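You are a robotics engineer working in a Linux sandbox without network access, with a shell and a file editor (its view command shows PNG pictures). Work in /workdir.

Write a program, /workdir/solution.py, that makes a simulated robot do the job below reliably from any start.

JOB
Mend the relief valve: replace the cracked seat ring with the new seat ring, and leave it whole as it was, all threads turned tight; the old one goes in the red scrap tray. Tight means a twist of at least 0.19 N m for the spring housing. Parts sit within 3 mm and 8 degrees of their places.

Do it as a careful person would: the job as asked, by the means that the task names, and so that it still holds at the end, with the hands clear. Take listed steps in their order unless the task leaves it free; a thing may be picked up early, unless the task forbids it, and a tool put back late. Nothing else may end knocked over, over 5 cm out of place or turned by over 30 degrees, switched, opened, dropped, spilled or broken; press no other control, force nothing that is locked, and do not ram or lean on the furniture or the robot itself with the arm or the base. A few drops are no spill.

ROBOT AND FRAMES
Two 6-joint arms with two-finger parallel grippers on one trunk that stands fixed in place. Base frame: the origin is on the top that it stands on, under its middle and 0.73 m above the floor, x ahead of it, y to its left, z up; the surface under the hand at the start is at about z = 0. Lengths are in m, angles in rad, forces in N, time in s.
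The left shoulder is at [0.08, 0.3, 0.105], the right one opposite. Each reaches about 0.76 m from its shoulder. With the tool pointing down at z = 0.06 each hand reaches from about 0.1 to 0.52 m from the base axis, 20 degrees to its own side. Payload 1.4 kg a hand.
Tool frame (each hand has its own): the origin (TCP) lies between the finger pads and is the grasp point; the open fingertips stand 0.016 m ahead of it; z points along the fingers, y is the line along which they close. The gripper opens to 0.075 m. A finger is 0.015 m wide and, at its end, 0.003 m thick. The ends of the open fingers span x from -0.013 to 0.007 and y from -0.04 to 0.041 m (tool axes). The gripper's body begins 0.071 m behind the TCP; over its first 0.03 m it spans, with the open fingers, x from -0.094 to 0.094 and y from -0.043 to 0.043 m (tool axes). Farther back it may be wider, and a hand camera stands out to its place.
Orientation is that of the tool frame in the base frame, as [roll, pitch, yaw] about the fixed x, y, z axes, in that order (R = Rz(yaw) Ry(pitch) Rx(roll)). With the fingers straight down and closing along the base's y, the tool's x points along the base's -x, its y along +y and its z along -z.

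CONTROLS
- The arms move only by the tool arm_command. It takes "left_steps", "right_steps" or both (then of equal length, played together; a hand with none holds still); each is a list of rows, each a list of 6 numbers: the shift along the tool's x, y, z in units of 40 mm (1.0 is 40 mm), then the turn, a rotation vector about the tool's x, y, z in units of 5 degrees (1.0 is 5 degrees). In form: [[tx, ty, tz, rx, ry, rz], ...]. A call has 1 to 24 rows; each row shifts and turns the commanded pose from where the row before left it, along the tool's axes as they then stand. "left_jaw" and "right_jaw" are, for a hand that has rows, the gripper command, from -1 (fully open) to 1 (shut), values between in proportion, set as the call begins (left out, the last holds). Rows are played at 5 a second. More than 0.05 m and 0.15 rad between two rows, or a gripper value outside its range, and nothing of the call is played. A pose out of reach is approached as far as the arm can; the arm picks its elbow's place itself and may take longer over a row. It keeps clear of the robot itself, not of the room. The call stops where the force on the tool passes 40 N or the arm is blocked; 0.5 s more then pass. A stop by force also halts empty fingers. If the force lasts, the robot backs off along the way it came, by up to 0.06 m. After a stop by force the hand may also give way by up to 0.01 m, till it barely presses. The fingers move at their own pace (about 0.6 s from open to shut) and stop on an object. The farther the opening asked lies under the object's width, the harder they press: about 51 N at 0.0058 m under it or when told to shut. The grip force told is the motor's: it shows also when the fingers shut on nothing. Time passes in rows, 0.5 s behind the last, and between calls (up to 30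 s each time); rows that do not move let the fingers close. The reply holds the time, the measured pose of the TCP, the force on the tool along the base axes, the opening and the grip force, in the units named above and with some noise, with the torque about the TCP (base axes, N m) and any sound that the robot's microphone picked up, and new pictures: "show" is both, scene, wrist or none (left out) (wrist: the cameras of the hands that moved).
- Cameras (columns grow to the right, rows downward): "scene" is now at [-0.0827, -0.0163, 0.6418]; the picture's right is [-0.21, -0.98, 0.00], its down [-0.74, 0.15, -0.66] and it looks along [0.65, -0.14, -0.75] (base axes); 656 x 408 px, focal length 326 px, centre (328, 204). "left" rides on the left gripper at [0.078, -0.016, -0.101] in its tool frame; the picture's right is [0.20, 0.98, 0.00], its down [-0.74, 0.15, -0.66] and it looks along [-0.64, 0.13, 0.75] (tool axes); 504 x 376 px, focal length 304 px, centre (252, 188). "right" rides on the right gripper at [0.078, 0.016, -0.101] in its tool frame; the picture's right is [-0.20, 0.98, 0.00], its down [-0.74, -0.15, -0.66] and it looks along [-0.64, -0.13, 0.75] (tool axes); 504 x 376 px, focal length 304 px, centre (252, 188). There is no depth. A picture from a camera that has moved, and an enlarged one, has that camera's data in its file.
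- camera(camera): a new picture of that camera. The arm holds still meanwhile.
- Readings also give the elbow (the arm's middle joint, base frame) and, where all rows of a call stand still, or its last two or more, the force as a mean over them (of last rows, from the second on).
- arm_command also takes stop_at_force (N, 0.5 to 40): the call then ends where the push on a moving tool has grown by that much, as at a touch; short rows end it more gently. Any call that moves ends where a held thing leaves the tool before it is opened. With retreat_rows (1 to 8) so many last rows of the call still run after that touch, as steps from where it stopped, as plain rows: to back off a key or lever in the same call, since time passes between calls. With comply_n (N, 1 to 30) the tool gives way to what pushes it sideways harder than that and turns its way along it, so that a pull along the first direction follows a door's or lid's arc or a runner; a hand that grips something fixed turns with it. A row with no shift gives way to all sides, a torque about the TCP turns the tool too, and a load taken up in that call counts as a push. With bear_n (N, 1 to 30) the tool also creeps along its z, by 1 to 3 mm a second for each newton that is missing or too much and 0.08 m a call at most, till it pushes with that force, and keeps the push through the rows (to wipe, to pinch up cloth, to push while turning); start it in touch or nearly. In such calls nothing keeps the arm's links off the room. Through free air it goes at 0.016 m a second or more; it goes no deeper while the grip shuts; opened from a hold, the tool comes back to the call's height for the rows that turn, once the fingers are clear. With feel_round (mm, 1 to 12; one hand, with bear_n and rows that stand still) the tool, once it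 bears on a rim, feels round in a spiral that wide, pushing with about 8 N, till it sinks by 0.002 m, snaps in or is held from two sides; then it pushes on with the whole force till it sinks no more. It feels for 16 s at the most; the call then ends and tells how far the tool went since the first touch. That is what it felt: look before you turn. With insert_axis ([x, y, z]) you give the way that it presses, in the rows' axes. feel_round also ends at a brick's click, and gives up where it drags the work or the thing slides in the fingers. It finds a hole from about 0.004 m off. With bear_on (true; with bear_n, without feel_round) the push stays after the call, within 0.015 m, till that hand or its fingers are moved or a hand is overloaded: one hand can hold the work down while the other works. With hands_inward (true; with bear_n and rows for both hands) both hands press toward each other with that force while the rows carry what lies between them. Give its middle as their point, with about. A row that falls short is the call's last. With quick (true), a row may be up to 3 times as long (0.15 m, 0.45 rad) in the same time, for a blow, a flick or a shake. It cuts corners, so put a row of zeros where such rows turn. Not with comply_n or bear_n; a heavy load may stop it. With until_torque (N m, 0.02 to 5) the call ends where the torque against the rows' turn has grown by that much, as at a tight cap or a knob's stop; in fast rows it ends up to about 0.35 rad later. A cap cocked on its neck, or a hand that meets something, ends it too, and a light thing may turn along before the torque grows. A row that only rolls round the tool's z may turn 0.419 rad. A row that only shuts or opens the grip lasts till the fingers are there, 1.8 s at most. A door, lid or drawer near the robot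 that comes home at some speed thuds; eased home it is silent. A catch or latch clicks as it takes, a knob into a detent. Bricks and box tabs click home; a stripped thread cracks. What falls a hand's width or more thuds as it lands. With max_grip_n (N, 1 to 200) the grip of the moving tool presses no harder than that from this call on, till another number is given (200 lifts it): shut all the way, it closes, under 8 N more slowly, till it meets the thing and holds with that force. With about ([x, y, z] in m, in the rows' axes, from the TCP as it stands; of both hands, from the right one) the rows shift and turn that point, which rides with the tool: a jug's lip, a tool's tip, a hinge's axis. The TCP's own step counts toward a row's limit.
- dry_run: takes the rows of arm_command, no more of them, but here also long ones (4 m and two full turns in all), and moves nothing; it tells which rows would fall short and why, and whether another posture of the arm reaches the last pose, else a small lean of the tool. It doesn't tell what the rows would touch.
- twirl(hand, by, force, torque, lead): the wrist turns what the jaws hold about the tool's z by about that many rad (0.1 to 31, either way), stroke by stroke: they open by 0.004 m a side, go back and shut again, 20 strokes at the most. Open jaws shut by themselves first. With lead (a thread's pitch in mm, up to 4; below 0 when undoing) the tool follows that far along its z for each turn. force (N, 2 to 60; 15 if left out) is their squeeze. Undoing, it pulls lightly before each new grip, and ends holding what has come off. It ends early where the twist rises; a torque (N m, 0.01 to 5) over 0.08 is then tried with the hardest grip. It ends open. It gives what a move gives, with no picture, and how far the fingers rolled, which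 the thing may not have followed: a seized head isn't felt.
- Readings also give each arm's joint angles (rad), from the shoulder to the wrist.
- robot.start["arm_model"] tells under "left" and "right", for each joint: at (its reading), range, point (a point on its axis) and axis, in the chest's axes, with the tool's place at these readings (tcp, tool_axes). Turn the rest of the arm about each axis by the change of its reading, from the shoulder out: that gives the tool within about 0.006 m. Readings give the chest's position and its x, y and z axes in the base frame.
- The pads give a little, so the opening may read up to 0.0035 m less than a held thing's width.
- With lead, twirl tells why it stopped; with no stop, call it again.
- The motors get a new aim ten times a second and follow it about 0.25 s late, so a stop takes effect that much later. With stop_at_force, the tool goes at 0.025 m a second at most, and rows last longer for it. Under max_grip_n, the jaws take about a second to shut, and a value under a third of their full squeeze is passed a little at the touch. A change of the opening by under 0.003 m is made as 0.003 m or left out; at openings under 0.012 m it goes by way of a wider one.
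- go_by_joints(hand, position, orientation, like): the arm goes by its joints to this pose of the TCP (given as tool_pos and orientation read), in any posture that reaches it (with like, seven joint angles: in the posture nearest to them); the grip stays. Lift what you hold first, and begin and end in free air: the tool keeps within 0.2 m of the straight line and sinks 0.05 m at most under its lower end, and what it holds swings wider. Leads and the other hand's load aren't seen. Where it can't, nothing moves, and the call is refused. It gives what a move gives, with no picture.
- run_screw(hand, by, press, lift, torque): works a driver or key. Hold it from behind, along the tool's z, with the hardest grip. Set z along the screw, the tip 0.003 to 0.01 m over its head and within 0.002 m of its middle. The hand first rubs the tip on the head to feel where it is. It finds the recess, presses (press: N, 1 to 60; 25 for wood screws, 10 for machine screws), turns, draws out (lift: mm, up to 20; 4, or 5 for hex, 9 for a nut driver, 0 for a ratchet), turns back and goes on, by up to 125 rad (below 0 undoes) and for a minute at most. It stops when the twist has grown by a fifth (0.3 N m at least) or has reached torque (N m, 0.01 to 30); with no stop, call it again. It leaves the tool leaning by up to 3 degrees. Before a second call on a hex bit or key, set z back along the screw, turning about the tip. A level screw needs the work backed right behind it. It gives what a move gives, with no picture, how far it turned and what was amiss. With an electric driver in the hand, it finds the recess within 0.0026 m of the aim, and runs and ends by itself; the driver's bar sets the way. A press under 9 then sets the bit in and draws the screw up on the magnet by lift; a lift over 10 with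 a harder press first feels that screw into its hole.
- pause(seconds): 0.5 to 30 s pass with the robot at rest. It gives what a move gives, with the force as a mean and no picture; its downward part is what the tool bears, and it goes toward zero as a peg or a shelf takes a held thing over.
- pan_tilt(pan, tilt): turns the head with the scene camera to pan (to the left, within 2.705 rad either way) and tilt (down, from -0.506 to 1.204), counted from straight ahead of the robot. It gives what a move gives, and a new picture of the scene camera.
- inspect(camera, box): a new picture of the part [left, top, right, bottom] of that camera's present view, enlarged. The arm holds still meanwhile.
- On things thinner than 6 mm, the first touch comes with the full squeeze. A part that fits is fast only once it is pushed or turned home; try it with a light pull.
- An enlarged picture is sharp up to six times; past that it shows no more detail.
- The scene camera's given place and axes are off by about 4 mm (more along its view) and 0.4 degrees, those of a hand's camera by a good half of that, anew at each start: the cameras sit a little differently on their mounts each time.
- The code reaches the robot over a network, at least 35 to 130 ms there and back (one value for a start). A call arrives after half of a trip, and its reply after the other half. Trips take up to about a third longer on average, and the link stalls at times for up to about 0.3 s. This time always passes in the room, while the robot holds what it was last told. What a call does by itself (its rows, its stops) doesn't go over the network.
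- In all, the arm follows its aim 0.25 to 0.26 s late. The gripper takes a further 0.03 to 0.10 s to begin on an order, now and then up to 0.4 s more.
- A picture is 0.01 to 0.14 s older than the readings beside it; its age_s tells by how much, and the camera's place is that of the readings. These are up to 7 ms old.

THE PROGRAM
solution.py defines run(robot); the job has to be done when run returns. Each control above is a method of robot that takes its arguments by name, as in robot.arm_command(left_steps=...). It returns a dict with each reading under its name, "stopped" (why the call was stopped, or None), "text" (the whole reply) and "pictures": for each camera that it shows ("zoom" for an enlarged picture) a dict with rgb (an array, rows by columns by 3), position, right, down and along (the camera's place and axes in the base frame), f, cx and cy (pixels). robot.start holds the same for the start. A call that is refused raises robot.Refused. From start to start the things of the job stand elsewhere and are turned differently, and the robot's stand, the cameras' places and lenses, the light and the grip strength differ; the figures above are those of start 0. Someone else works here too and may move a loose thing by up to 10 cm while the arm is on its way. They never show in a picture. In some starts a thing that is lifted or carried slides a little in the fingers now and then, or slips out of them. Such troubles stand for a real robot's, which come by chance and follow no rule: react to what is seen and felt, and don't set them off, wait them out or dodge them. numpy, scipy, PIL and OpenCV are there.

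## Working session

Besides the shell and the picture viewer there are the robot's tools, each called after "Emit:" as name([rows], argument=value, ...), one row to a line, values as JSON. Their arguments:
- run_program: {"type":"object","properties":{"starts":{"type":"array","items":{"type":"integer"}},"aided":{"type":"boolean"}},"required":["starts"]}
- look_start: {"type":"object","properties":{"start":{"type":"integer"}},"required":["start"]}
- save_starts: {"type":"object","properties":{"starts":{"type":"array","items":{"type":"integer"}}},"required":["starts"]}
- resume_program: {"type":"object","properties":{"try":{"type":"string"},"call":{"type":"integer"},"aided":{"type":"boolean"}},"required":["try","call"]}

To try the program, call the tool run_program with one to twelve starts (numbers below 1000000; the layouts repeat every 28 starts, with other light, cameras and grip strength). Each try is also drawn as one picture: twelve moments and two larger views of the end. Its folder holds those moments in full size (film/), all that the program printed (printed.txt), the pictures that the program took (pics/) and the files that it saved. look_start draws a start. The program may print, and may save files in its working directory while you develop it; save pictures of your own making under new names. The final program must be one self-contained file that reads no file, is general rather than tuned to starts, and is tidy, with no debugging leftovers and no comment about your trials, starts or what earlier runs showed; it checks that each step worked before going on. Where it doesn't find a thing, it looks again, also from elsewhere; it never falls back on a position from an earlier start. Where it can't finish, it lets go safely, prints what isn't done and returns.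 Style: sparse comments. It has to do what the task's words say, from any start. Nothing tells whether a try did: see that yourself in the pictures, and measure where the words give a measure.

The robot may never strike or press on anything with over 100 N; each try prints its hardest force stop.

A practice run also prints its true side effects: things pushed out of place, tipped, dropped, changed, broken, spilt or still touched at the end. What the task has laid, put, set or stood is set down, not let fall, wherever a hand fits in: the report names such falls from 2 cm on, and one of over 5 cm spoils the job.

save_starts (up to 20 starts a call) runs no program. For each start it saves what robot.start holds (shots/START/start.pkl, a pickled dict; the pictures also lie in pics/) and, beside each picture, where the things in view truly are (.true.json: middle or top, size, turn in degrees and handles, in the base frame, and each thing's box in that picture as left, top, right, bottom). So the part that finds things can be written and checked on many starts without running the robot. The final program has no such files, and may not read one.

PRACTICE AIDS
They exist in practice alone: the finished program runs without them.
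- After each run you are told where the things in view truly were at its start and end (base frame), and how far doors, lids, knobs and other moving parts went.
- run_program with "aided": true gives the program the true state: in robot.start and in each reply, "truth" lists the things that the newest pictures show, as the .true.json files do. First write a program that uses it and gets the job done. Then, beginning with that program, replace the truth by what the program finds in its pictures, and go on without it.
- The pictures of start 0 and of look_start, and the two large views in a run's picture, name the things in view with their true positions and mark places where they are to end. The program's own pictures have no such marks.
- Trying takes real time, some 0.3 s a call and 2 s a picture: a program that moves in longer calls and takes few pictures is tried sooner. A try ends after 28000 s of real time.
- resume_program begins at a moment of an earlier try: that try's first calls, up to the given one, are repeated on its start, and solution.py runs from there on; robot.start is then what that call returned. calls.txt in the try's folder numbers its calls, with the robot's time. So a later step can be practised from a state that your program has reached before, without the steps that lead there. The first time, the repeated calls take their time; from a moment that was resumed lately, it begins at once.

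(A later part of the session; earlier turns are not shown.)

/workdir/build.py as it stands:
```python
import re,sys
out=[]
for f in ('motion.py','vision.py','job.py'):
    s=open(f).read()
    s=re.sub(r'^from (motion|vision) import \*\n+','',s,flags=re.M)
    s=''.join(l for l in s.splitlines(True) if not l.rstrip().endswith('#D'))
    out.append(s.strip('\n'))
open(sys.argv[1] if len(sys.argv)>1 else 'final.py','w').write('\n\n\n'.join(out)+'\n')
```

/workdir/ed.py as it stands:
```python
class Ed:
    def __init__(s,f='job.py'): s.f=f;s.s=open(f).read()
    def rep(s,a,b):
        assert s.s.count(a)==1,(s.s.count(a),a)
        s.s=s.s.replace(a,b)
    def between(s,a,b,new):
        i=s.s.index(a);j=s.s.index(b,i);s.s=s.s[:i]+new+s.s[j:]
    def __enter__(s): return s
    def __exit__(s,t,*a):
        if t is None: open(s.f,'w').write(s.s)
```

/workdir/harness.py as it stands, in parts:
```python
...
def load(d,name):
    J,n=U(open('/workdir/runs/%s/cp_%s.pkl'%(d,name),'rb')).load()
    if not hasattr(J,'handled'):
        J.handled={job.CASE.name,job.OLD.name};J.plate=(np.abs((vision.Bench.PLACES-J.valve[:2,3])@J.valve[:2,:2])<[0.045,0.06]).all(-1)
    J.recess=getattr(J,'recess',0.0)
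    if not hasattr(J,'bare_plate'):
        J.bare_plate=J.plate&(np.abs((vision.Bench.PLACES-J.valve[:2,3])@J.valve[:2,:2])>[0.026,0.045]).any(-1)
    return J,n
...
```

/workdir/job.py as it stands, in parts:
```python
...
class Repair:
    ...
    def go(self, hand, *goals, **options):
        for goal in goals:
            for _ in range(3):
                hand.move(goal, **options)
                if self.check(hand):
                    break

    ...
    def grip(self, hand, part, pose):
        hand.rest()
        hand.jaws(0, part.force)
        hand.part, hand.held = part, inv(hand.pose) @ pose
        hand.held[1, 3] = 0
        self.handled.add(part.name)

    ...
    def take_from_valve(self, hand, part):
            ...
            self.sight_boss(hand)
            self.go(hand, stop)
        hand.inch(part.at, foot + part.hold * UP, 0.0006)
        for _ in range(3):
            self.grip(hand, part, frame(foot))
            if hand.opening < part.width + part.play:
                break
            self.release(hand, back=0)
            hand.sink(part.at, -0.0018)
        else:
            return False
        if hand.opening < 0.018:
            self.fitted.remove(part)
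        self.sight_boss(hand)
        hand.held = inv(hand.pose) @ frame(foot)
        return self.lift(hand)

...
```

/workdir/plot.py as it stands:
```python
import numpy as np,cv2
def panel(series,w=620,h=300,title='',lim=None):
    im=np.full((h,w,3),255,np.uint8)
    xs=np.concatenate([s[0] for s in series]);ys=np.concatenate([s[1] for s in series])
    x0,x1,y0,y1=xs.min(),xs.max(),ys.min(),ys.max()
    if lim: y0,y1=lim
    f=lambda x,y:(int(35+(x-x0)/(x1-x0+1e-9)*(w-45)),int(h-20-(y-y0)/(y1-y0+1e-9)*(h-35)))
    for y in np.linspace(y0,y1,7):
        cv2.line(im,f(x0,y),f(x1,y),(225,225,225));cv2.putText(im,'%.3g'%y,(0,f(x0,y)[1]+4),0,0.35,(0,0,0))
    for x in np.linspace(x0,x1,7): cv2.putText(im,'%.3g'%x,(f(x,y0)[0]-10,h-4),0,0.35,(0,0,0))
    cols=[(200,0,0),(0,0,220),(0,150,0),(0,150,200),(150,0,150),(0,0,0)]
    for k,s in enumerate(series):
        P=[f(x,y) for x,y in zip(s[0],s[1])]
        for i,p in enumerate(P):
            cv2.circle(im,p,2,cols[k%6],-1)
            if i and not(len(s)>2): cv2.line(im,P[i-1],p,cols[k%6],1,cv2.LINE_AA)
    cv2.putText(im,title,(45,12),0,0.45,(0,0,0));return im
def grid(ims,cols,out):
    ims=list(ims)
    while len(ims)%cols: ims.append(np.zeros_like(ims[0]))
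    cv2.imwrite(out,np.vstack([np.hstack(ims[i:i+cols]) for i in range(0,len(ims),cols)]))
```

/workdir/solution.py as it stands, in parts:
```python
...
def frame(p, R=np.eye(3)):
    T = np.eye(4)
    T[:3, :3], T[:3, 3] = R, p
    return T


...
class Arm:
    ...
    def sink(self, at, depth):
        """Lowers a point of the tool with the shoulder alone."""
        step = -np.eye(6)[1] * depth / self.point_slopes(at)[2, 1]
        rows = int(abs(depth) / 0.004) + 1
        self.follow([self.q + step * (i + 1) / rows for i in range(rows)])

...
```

View /workdir/tmp/m.png

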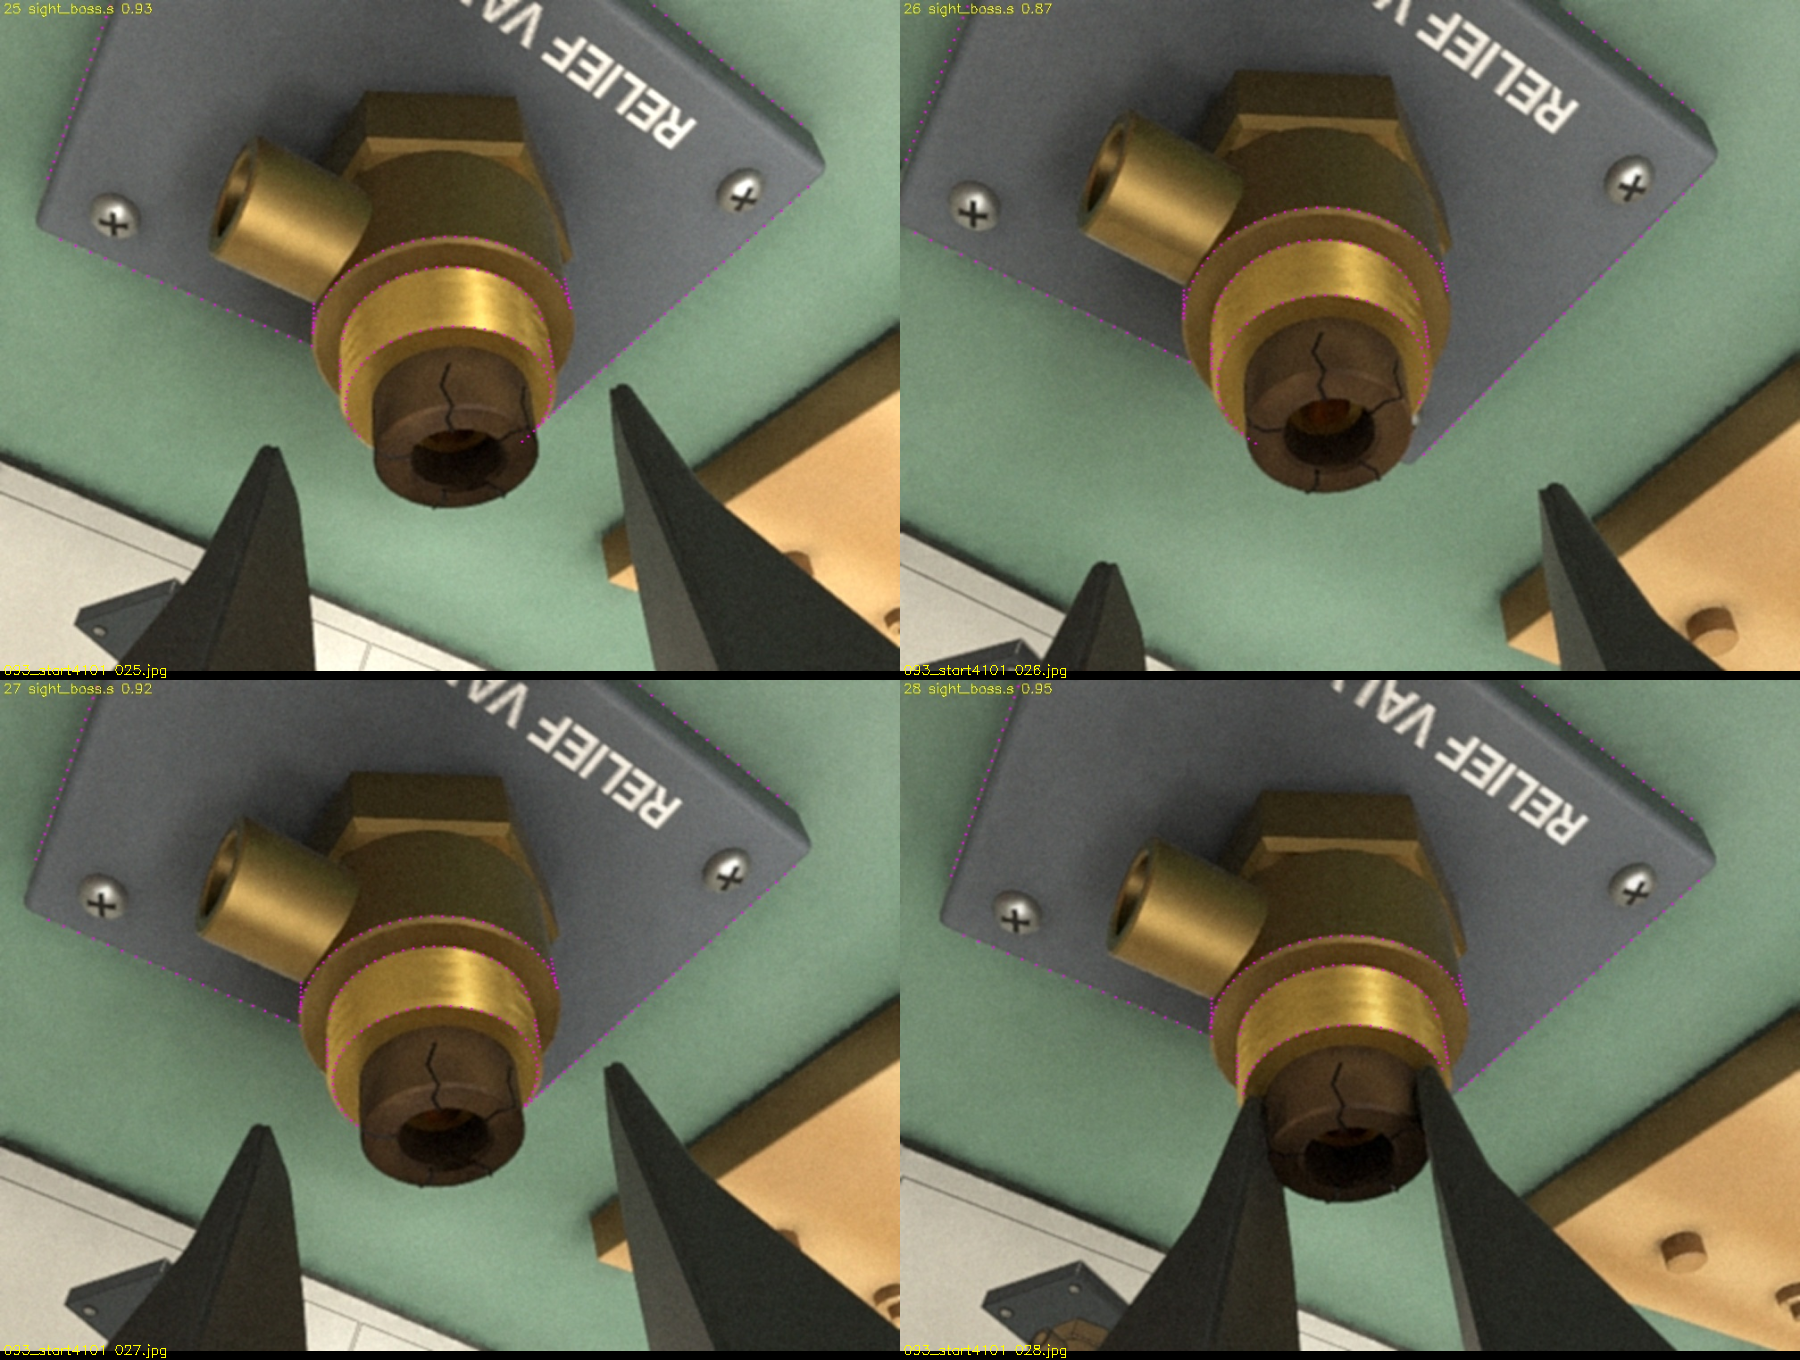

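```bash
cd /workdir && python - <<'E'
from ed import Ed
with Ed('job.py') as e:
    e.rep('''        for _ in range(3):
            self.grip(hand, part, frame(foot))
''','''        for rise in (0.0025, 0.0035, 0.0035):
            self.grip(hand, part, frame(foot))
''')
    e.rep("hand.sink(part.at, -0.0018)","hand.sink(part.at, -rise)")
E
python build.py solution.py && diff solution.py old/solution_091.py | grep -c '^[<>]'; awk 'length>120' solution.py | wc -l; python -c "import solution"; grep -n "print(\|open(\|import " solution.py; cp solution.py old/solution_094.py
```

```text
21
0
1:from collections import namedtuple
2:from contextlib import suppress
3:from itertools import islice, product
5:import cv2
6:import numpy as np
7:from numpy.linalg import inv, norm
8:from scipy.ndimage import distance_transform_edt, gaussian_filter
9:from scipy.spatial import ConvexHull
10:from scipy.spatial.transform import Rotation
1208:                print(slip)
1564:            print(f"Stopped: {trouble}. Not done: {'; '.join(text for _, text in STEPS[done:])}.")
1566:    print("The relief valve is mended.")
```

Emit:
run_program(starts=[4076,4077,4078,4079,4080,4081,4082,4083,4084,4085,4086,4087])

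```text
start 4076: the program ran to its end; ended at 583 s after 339 calls; force stops 0; side effects: none; picture: runs/094_start4076/film.png
truly, at the start (base frame, m): new seat ring middle [0.426, -0.141, 0.006], turned -179.0 degrees; spring housing middle [0.33, -0.02, 0.097], turned -90.0 degrees; scrap top [0.149, -0.121, 0.004], turned 143.0 degrees; small parts board middle [0.34, 0.2, 0.015], turned -90.0 degrees; hex key set middle [0.54, 0.4, 0.014], turned -80.0 degrees; spring clamp middle [0.369, 0.5, 0.012], turned -20.0 degrees; ear defenders middle [0.42, -0.51, 0.041], turned -78.0 degrees; red scrap tray middle [0.149, -0.121, 0.018], turned 143.0 degrees; relief valve leaflet middle [0.617, -0.03, 0.133], turned -88.0 degrees; air silencer middle [0.35, 0.705, 0.044], turned -90.0 degrees; wheel valve middle [0.261, 0.713, 0.045], turned -98.0 degrees
truly, at the end (base frame, m): spring housing middle [0.33, -0.02, 0.097], turned -90.0 degrees; cracked seat ring middle [0.148, -0.12, 0.01], turned -73.0 degrees; scrap top [0.149, -0.121, 0.004], turned 143.0 degrees; small parts board middle [0.34, 0.2, 0.015], turned -90.0 degrees; ear defenders middle [0.42, -0.51, 0.041], turned -78.0 degrees; spring clamp middle [0.369, 0.5, 0.012], turned -20.0 degrees; hex key set middle [0.54, 0.4, 0.014], turned -80.0 degrees; red scrap tray middle [0.149, -0.121, 0.018], turned 143.0 degrees; relief valve leaflet middle [0.617, -0.03, 0.133], turned -88.0 degrees
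The relief valve is mended.

start 4077: the program ran to its end; ended at 626 s after 399 calls; force stops 0; side effects: none; picture: runs/094_start4077/film.png
truly, at the start (base frame, m): new seat ring middle [0.209, 0.177, 0.006], turned 59.0 degrees; spring housing middle [0.33, 0.18, 0.097], turned -90.0 degrees; scrap top [0.302, -0.095, 0.004], turned -109.0 degrees; ear defenders middle [0.42, -0.31, 0.041], turned -78.0 degrees; small parts board middle [0.34, 0.4, 0.015], turned -90.0 degrees; relief valve leaflet middle [0.589, 0.191, 0.133], turned -90.0 degrees; red scrap tray middle [0.302, -0.095, 0.018], turned -109.0 degrees; hex key set middle [0.54, 0.6, 0.014], turned -80.0 degrees; spring clamp middle [0.369, 0.7, 0.012], turned -20.0 degrees
truly, at the end (base frame, m): spring housing middle [0.33, 0.18, 0.097], turned -90.0 degrees; cracked seat ring middle [0.303, -0.092, 0.01], turned -125.0 degrees; scrap top [0.302, -0.095, 0.004], turned -109.0 degrees; ear defenders middle [0.42, -0.31, 0.041], turned -78.0 degrees; small parts board middle [0.34, 0.4, 0.015], turned -90.0 degrees; red scrap tray middle [0.302, -0.095, 0.018], turned -109.0 degrees; spring clamp middle [0.369, 0.7, 0.012], turned -20.0 degrees; hex key set middle [0.54, 0.6, 0.014], turned -80.0 degrees; relief valve leaflet middle [0.589, 0.191, 0.133], turned -90.0 degrees
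The relief valve is mended.

start 4078: the program ran to its end; ended at 589 s after 365 calls; force stops 0; side effects: none; picture: runs/094_start4078/film.png
truly, at the start (base frame, m): new seat ring middle [0.363, -0.134, 0.006], turned -76.0 degrees; spring housing middle [0.33, -0.02, 0.097], turned -90.0 degrees; scrap top [0.175, -0.02, 0.004], turned 104.0 degrees; small parts board middle [0.34, 0.2, 0.015], turned -90.0 degrees; hex key set middle [0.54, 0.4, 0.014], turned -80.0 degrees; spring clamp middle [0.369, 0.5, 0.012], turned -20.0 degrees; ear defenders middle [0.42, -0.51, 0.041], turned -78.0 degrees; relief valve leaflet middle [0.531, -0.001, 0.133], turned -88.0 degrees; red scrap tray middle [0.175, -0.02, 0.018], turned 104.0 degrees
truly, at the end (base frame, m): spring housing middle [0.33, -0.02, 0.097], turned -90.0 degrees; cracked seat ring middle [0.176, -0.022, 0.01], turned -67.0 degrees; scrap top [0.175, -0.02, 0.004], turned 104.0 degrees; small parts board middle [0.34, 0.2, 0.015], turned -90.0 degrees; ear defenders middle [0.42, -0.51, 0.041], turned -78.0 degrees; spring clamp middle [0.369, 0.5, 0.012], turned -20.0 degrees; hex key set middle [0.54, 0.4, 0.014], turned -80.0 degrees; relief valve leaflet middle [0.531, -0.001, 0.133], turned -88.0 degrees; red scrap tray middle [0.175, -0.02, 0.018], turned 104.0 degrees
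The relief valve is mended.

start 4079: the program ran to its end; ended at 603 s after 363 calls; force stops 0; side effects: none; picture: runs/094_start4079/film.png
truly, at the start (base frame, m): new seat ring middle [0.273, 0.051, 0.006], turned 44.0 degrees; spring housing middle [0.33, -0.02, 0.097], turned -90.0 degrees; scrap top [0.158, -0.069, 0.004], turned -74.0 degrees; small parts board middle [0.34, 0.2, 0.015], turned -90.0 degrees; hex key set middle [0.54, 0.4, 0.014], turned -80.0 degrees; spring clamp middle [0.369, 0.5, 0.012], turned -20.0 degrees; ear defenders middle [0.42, -0.51, 0.041], turned -78.0 degrees; relief valve leaflet middle [0.568, 0.082, 0.133], turned -95.0 degrees; red scrap tray middle [0.158, -0.069, 0.018], turned -74.0 degrees; air silencer middle [0.35, 0.705, 0.044], turned -90.0 degrees; wheel valve middle [0.261, 0.713, 0.045], turned -98.0 degrees
truly, at the end (base frame, m): spring housing middle [0.33, -0.02, 0.097], turned -90.0 degrees; cracked seat ring middle [0.159, -0.069, 0.01], turned -68.0 degrees; scrap top [0.158, -0.069, 0.004], turned -74.0 degrees; small parts board middle [0.34, 0.2, 0.015], turned -90.0 degrees; ear defenders middle [0.42, -0.51, 0.041], turned -78.0 degrees; spring clamp middle [0.369, 0.5, 0.012], turned -20.0 degrees; hex key set middle [0.54, 0.4, 0.014], turned -80.0 degrees; relief valve leaflet middle [0.568, 0.082, 0.133], turned -95.0 degrees; red scrap tray middle [0.158, -0.069, 0.018], turned -74.0 degrees
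The relief valve is mended.

start 4080: the program ran to its end; ended at 598 s after 344 calls; force stops 0; side effects: none; picture: runs/094_start4080/film.png
truly, at the start (base frame, m): new seat ring middle [0.227, 0.034, 0.006], turned 146.0 degrees; spring housing middle [0.33, -0.02, 0.097], turned -90.0 degrees; scrap top [0.35, -0.198, 0.004], turned 61.0 degrees; red scrap tray middle [0.35, -0.198, 0.018], turned 61.0 degrees; small parts board middle [0.34, 0.2, 0.015], turned -90.0 degrees; hex key set middle [0.54, 0.4, 0.014], turned -80.0 degrees; spring clamp middle [0.369, 0.5, 0.012], turned -20.0 degrees; ear defenders middle [0.42, -0.51, 0.041], turned -78.0 degrees; relief valve leaflet middle [0.59, -0.141, 0.133], turned -89.0 degrees
truly, at the end (base frame, m): spring housing middle [0.33, -0.02, 0.097], turned -91.0 degrees; cracked seat ring middle [0.348, -0.197, 0.01], turned -117.0 degrees; scrap top [0.35, -0.198, 0.004], turned 61.0 degrees; small parts board middle [0.34, 0.2, 0.015], turned -90.0 degrees; ear defenders middle [0.42, -0.51, 0.041], turned -78.0 degrees; red scrap tray middle [0.35, -0.198, 0.018], turned 61.0 degrees; spring clamp middle [0.369, 0.5, 0.012], turned -20.0 degrees; hex key set middle [0.54, 0.4, 0.014], turned -80.0 degrees; relief valve leaflet middle [0.59, -0.141, 0.133], turned -89.0 degrees
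The relief valve is mended.

start 4081: the program ran to its end; ended at 593 s after 357 calls; force stops 0; side effects: none; picture: runs/094_start4081/film.png
truly, at the start (base frame, m): spring housing middle [0.33, -0.02, 0.097], turned -90.0 degrees; scrap top [0.233, -0.197, 0.004], turned 107.0 degrees; small parts board middle [0.34, 0.2, 0.015], turned -90.0 degrees; hex key set middle [0.54, 0.4, 0.014], turned -80.0 degrees; red scrap tray middle [0.233, -0.197, 0.018], turned 107.0 degrees; spring clamp middle [0.369, 0.5, 0.012], turned -20.0 degrees; ear defenders middle [0.42, -0.51, 0.041], turned -78.0 degrees; relief valve leaflet middle [0.58, -0.014, 0.133], turned -85.0 degrees
truly, at the end (base frame, m): spring housing middle [0.33, -0.02, 0.097], turned -90.0 degrees; cracked seat ring middle [0.236, -0.207, 0.01], turned -105.0 degrees; scrap top [0.237, -0.205, 0.004], turned 108.0 degrees; small parts board middle [0.34, 0.2, 0.015], turned -90.0 degrees; ear defenders middle [0.42, -0.51, 0.041], turned -78.0 degrees; spring clamp middle [0.369, 0.5, 0.012], turned -20.0 degrees; red scrap tray middle [0.237, -0.205, 0.018], turned 108.0 degrees; hex key set middle [0.54, 0.4, 0.014], turned -80.0 degrees; relief valve leaflet middle [0.58, -0.014, 0.133], turned -85.0 degrees
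The relief valve is mended.

start 4082: the program ran to its end; ended at 606 s after 363 calls; force stops 0; side effects: none; picture: runs/094_start4082/film.png
truly, at the start (base frame, m): new seat ring middle [0.207, -0.13, 0.006], turned 178.0 degrees; spring housing middle [0.33, -0.02, 0.097], turned -90.0 degrees; scrap top [0.356, -0.214, 0.004], turned 54.0 degrees; red scrap tray middle [0.356, -0.214, 0.018], turned 54.0 degrees; small parts board middle [0.34, 0.2, 0.015], turned -90.0 degrees; hex key set middle [0.54, 0.4, 0.014], turned -80.0 degrees; spring clamp middle [0.369, 0.5, 0.012], turned -20.0 degrees; ear defenders middle [0.42, -0.51, 0.041], turned -78.0 degrees; relief valve leaflet middle [0.577, -0.035, 0.133], turned -81.0 degrees
truly, at the end (base frame, m): spring housing middle [0.33, -0.02, 0.097], turned -89.0 degrees; cracked seat ring middle [0.36, -0.212, 0.01], turned -120.0 degrees; scrap top [0.356, -0.214, 0.004], turned 54.0 degrees; red scrap tray middle [0.356, -0.214, 0.018], turned 54.0 degrees; small parts board middle [0.34, 0.2, 0.015], turned -90.0 degrees; ear defenders middle [0.42, -0.51, 0.041], turned -78.0 degrees; spring clamp middle [0.369, 0.5, 0.012], turned -20.0 degrees; hex key set middle [0.54, 0.4, 0.014], turned -80.0 degrees; relief valve leaflet middle [0.577, -0.035, 0.133], turned -81.0 degrees
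The relief valve is mended.

start 4083: the program ran to its end; ended at 587 s after 342 calls; force stops 0; side effects: none; picture: runs/094_start4083/film.png
truly, at the start (base frame, m): new seat ring middle [0.27, -0.077, 0.006], turned 69.0 degrees; spring housing middle [0.33, -0.02, 0.097], turned -90.0 degrees; scrap top [0.282, -0.246, 0.004], turned 106.0 degrees; small parts board middle [0.34, 0.2, 0.015], turned -90.0 degrees; red scrap tray middle [0.282, -0.246, 0.018], turned 106.0 degrees; hex key set middle [0.54, 0.4, 0.014], turned -80.0 degrees; spring clamp middle [0.369, 0.5, 0.012], turned -20.0 degrees; ear defenders middle [0.42, -0.51, 0.041], turned -78.0 degrees; relief valve leaflet middle [0.59, -0.105, 0.133], turned -95.0 degrees
truly, at the end (base frame, m): spring housing middle [0.33, -0.02, 0.097], turned -91.0 degrees; cracked seat ring middle [0.284, -0.245, 0.01], turned -122.0 degrees; scrap top [0.282, -0.246, 0.004], turned 106.0 degrees; red scrap tray middle [0.282, -0.246, 0.018], turned 106.0 degrees; small parts board middle [0.34, 0.2, 0.015], turned -90.0 degrees; ear defenders middle [0.42, -0.51, 0.041], turned -78.0 degrees; spring clamp middle [0.369, 0.5, 0.012], turned -20.0 degrees; hex key set middle [0.54, 0.4, 0.014], turned -80.0 degrees; relief valve leaflet middle [0.59, -0.105, 0.133], turned -95.0 degrees
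The relief valve is mended.

start 4084: the program ran to its end; ended at 595 s after 351 calls; force stops 0; side effects: none; picture: runs/094_start4084/film.png
truly, at the start (base frame, m): new seat ring middle [0.24, -0.07, 0.006], turned -138.0 degrees; spring housing middle [0.33, -0.02, 0.097], turned -90.0 degrees; scrap top [0.324, -0.229, 0.004], turned 126.0 degrees; red scrap tray middle [0.324, -0.229, 0.018], turned 126.0 degrees; small parts board middle [0.34, 0.2, 0.015], turned -90.0 degrees; hex key set middle [0.54, 0.4, 0.014], turned -80.0 degrees; spring clamp middle [0.369, 0.5, 0.012], turned -20.0 degrees; ear defenders middle [0.42, -0.51, 0.041], turned -78.0 degrees; relief valve leaflet middle [0.6, -0.049, 0.133], turned -86.0 degrees
truly, at the end (base frame, m): spring housing middle [0.33, -0.02, 0.097], turned -90.0 degrees; cracked seat ring middle [0.324, -0.23, 0.01], turned -121.0 degrees; scrap top [0.324, -0.229, 0.004], turned 126.0 degrees; small parts board middle [0.34, 0.2, 0.015], turned -90.0 degrees; red scrap tray middle [0.324, -0.229, 0.018], turned 126.0 degrees; ear defenders middle [0.42, -0.51, 0.041], turned -78.0 degrees; spring clamp middle [0.369, 0.5, 0.012], turned -20.0 degrees; hex key set middle [0.54, 0.4, 0.014], turned -80.0 degrees; relief valve leaflet middle [0.6, -0.049, 0.133], turned -86.0 degrees
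The relief valve is mended.

start 4085: the program ran to its end; ended at 611 s after 362 calls; force stops 0; side effects: none; picture: runs/094_start4085/film.png
truly, at the start (base frame, m): new seat ring middle [0.231, 0.088, 0.006], turned -81.0 degrees; spring housing middle [0.33, 0.18, 0.097], turned -90.0 degrees; scrap top [0.249, -0.084, 0.004], turned -74.0 degrees; ear defenders middle [0.42, -0.31, 0.041], turned -78.0 degrees; small parts board middle [0.34, 0.4, 0.015], turned -90.0 degrees; relief valve leaflet middle [0.572, 0.092, 0.133], turned -93.0 degrees; red scrap tray middle [0.249, -0.084, 0.018], turned -74.0 degrees; hex key set middle [0.54, 0.6, 0.014], turned -80.0 degrees; spring clamp middle [0.369, 0.7, 0.012], turned -20.0 degrees
truly, at the end (base frame, m): spring housing middle [0.33, 0.18, 0.097], turned -90.0 degrees; cracked seat ring middle [0.254, -0.084, 0.01], turned -130.0 degrees; scrap top [0.249, -0.084, 0.004], turned -74.0 degrees; ear defenders middle [0.42, -0.31, 0.041], turned -78.0 degrees; small parts board middle [0.34, 0.4, 0.015], turned -90.0 degrees; red scrap tray middle [0.249, -0.084, 0.018], turned -74.0 degrees; spring clamp middle [0.369, 0.7, 0.012], turned -20.0 degrees; hex key set middle [0.54, 0.6, 0.014], turned -80.0 degrees; relief valve leaflet middle [0.572, 0.092, 0.133], turned -93.0 degrees
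The relief valve is mended.

start 4086: the program ran to its end; ended at 582 s after 333 calls; force stops 0; side effects: none; picture: runs/094_start4086/film.png
truly, at the start (base frame, m): spring housing middle [0.33, -0.02, 0.097], turned -90.0 degrees; scrap top [0.323, -0.255, 0.004], turned -117.0 degrees; red scrap tray middle [0.323, -0.255, 0.018], turned -117.0 degrees; small parts board middle [0.34, 0.2, 0.015], turned -90.0 degrees; hex key set middle [0.54, 0.4, 0.014], turned -80.0 degrees; spring clamp middle [0.369, 0.5, 0.012], turned -20.0 degrees; ear defenders middle [0.42, -0.51, 0.041], turned -78.0 degrees; relief valve leaflet middle [0.624, 0.027, 0.133], turned -89.0 degrees
truly, at the end (base frame, m): spring housing middle [0.33, -0.02, 0.097], turned -92.0 degrees; cracked seat ring middle [0.327, -0.256, 0.01], turned -125.0 degrees; scrap top [0.323, -0.255, 0.004], turned -117.0 degrees; red scrap tray middle [0.323, -0.255, 0.018], turned -117.0 degrees; small parts board middle [0.34, 0.2, 0.015], turned -90.0 degrees; ear defenders middle [0.42, -0.51, 0.041], turned -78.0 degrees; spring clamp middle [0.369, 0.5, 0.012], turned -20.0 degrees; hex key set middle [0.54, 0.4, 0.014], turned -80.0 degrees; relief valve leaflet middle [0.624, 0.027, 0.133], turned -89.0 degrees
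The relief valve is mended.

start 4087: the program ran to its end; ended at 594 s after 351 calls; force stops 0; side effects: none; picture: runs/094_start4087/film.png
truly, at the start (base frame, m): new seat ring middle [0.257, 0.035, 0.006], turned -170.0 degrees; spring housing middle [0.33, 0.18, 0.097], turned -90.0 degrees; scrap top [0.281, -0.084, 0.004], turned -75.0 degrees; ear defenders middle [0.42, -0.31, 0.041], turned -78.0 degrees; small parts board middle [0.34, 0.4, 0.015], turned -90.0 degrees; relief valve leaflet middle [0.565, 0.151, 0.133], turned -100.0 degrees; red scrap tray middle [0.281, -0.084, 0.018], turned -75.0 degrees; hex key set middle [0.54, 0.6, 0.014], turned -80.0 degrees; spring clamp middle [0.369, 0.7, 0.012], turned -20.0 degrees
truly, at the end (base frame, m): spring housing middle [0.33, 0.18, 0.097], turned -90.0 degrees; cracked seat ring middle [0.284, -0.08, 0.01], turned -126.0 degrees; scrap top [0.281, -0.084, 0.004], turned -75.0 degrees; ear defenders middle [0.42, -0.31, 0.041], turned -78.0 degrees; small parts board middle [0.34, 0.4, 0.015], turned -90.0 degrees; red scrap tray middle [0.281, -0.084, 0.018], turned -75.0 degrees; spring clamp middle [0.369, 0.7, 0.012], turned -20.0 degrees; hex key set middle [0.54, 0.6, 0.014], turned -80.0 degrees; relief valve leaflet middle [0.565, 0.151, 0.133], turned -100.0 degrees
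The relief valve is mended.
```

```bash
cd /workdir && cmp solution.py old/solution_094.py && echo same && cat inner.py && echo ---- && cat ends.py && echo ---- && cat final.py | head -30; cat runs/094_*/printed.txt | sort | uniq -c
```

```text
same
import sys,glob,json,cv2,numpy as np
from plot import grid
ims=[]
for d in sorted(glob.glob('runs/%s_*'%sys.argv[1])):
    Z=[(f,json.load(open(f))) for f in sorted(glob.glob(d+'/pics/*zoom.json'))]
    pos=np.array([j['position'] for f,j in Z])
    same=[i for i in range(len(Z)-5) if pos[i,2]<0.4 and np.abs(pos[i:i+6]-pos[i]).max()<0.001]
    if not same: continue
    i=same[-1]
    while np.abs(pos[i-1]-pos[i]).max()<0.003: i-=1
    im=cv2.imread(Z[i][0].replace('.json','.png'));im=cv2.resize(im,(420,313));cv2.putText(im,d[5:],(3,14),0,.5,(0,255,255));ims.append(im)
grid(ims,4,'tmp/m.png')
----
import sys,glob,re
for d in sorted(glob.glob('runs/%s*'%sys.argv[1])):
    s=open(d+'/log.txt',errors='ignore').read()
    L=[re.sub(r'\s+',' ',l)[:80] for l in s.split('\n') if re.search(r'DROP|slipped|TOLER|Trouble:|Error|does not|beside|SOUND|righting|False|down 0\.0|lift risen (-|[0-3]\.)|merit (-|0)|final foot',l) and not l.startswith(' ')]
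    print('##',d[9:],'; '.join(L))
----
from collections import namedtuple
from contextlib import suppress
from itertools import islice, product

import cv2
import numpy as np
from numpy.linalg import inv, norm
from scipy.ndimage import distance_transform_edt, gaussian_filter
from scipy.spatial import ConvexHull
from scipy.spatial.transform import Rotation

UP = np.array([0.0, 0.0, 1.0])


class Trouble(Exception):
    pass


def rot(v):
    return cv2.Rodrigues(np.asarray(v, float))[0]


def frame(p, R=np.eye(3)):
    T = np.eye(4)
    T[:3, :3], T[:3, 3] = R, p
    return T


def apply(T, points):
    return np.asarray(points) @ T[:3, :3].T + T[:3, 3]
     12 The relief valve is mended.
```

```bash
cd /workdir && cat > tmp/stack.py <<'E'
import sys,glob,json,cv2,numpy as np
sys.path.insert(0,'/workdir')
from plot import grid
ims=[]
for d in sorted(glob.glob('runs/%s_*'%sys.argv[1])):
    best=None
    for f in sorted(glob.glob(d+'/pics/*zoom.png')):
        j=json.load(open(f.replace('.png','.json')))
        if j['position'][2]>0.4: continue
        im=cv2.imread(f);b,g,r=im.astype(float).transpose(2,0,1)
        blue=((b>1.6*r+8)&(b>1.25*g)).mean()
        if blue>0.012 and j['f']<900: best=(f,im)
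    im=cv2.resize(best[1],(420,313));cv2.putText(im,d[-4:]+' '+best[0][-12:-9],(3,14),0,.5,(0,255,255));ims.append(im)
grid(ims,4,'tmp/m.png')
E
python tmp/stack.py 094
```

```text
(no output)
```

View /workdir/tmp/m.png

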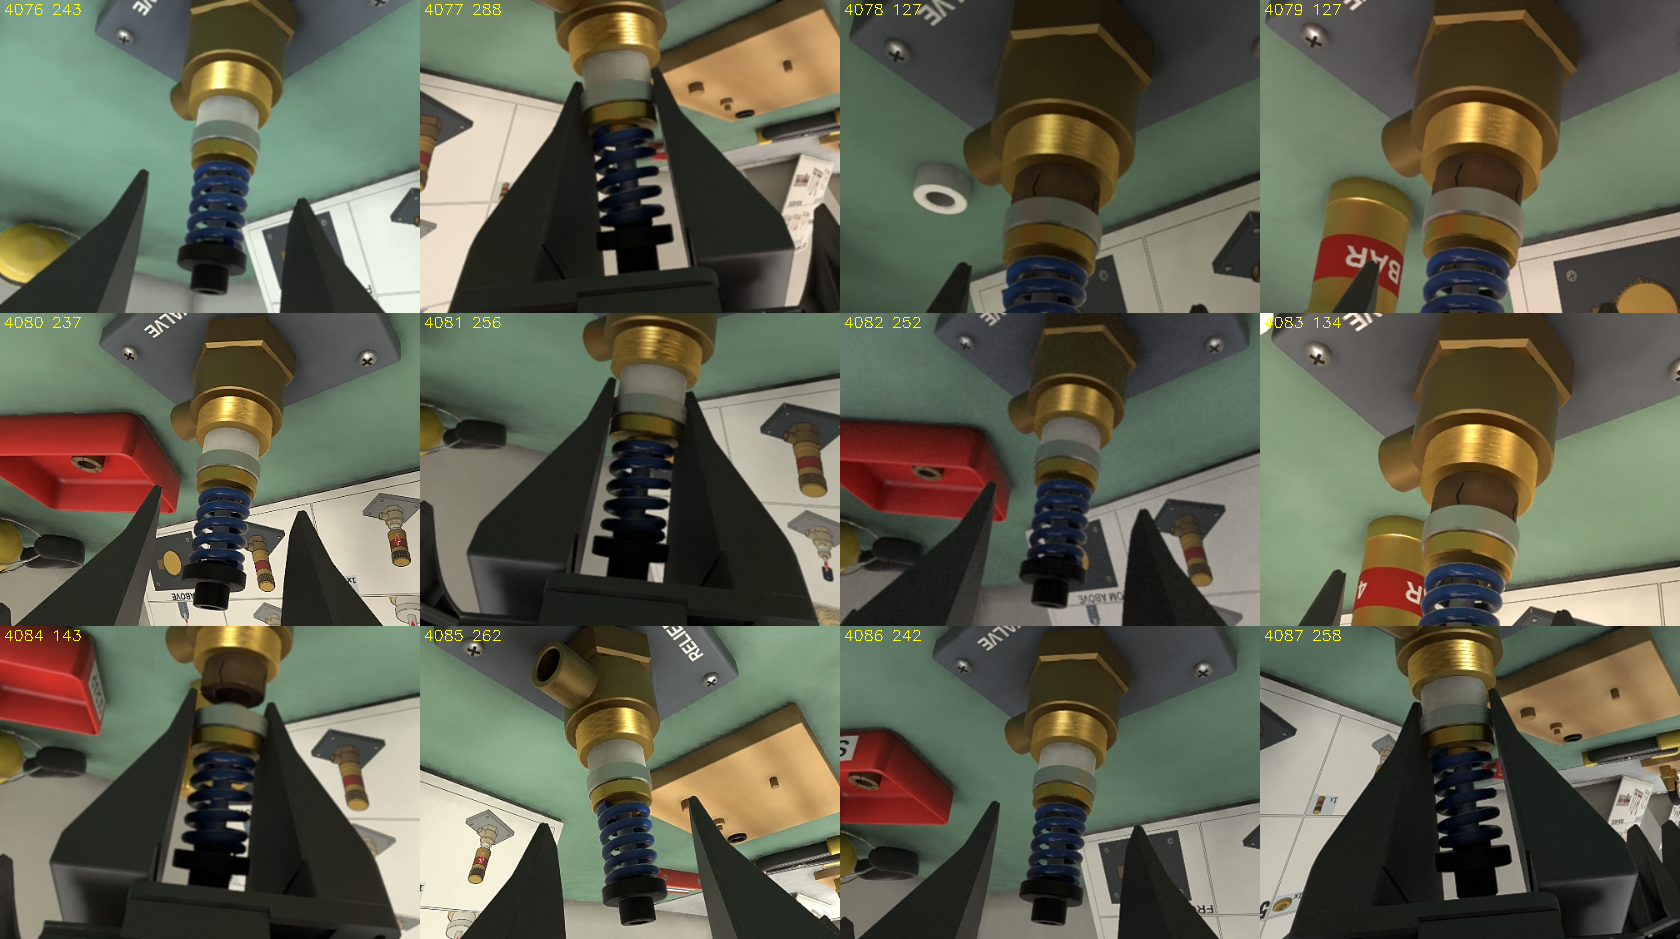

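```bash
cd /workdir && sed -i 's/blue>0.012/blue>0.004/' tmp/stack.py && python tmp/stack.py 094
```

```text
(no output)
```

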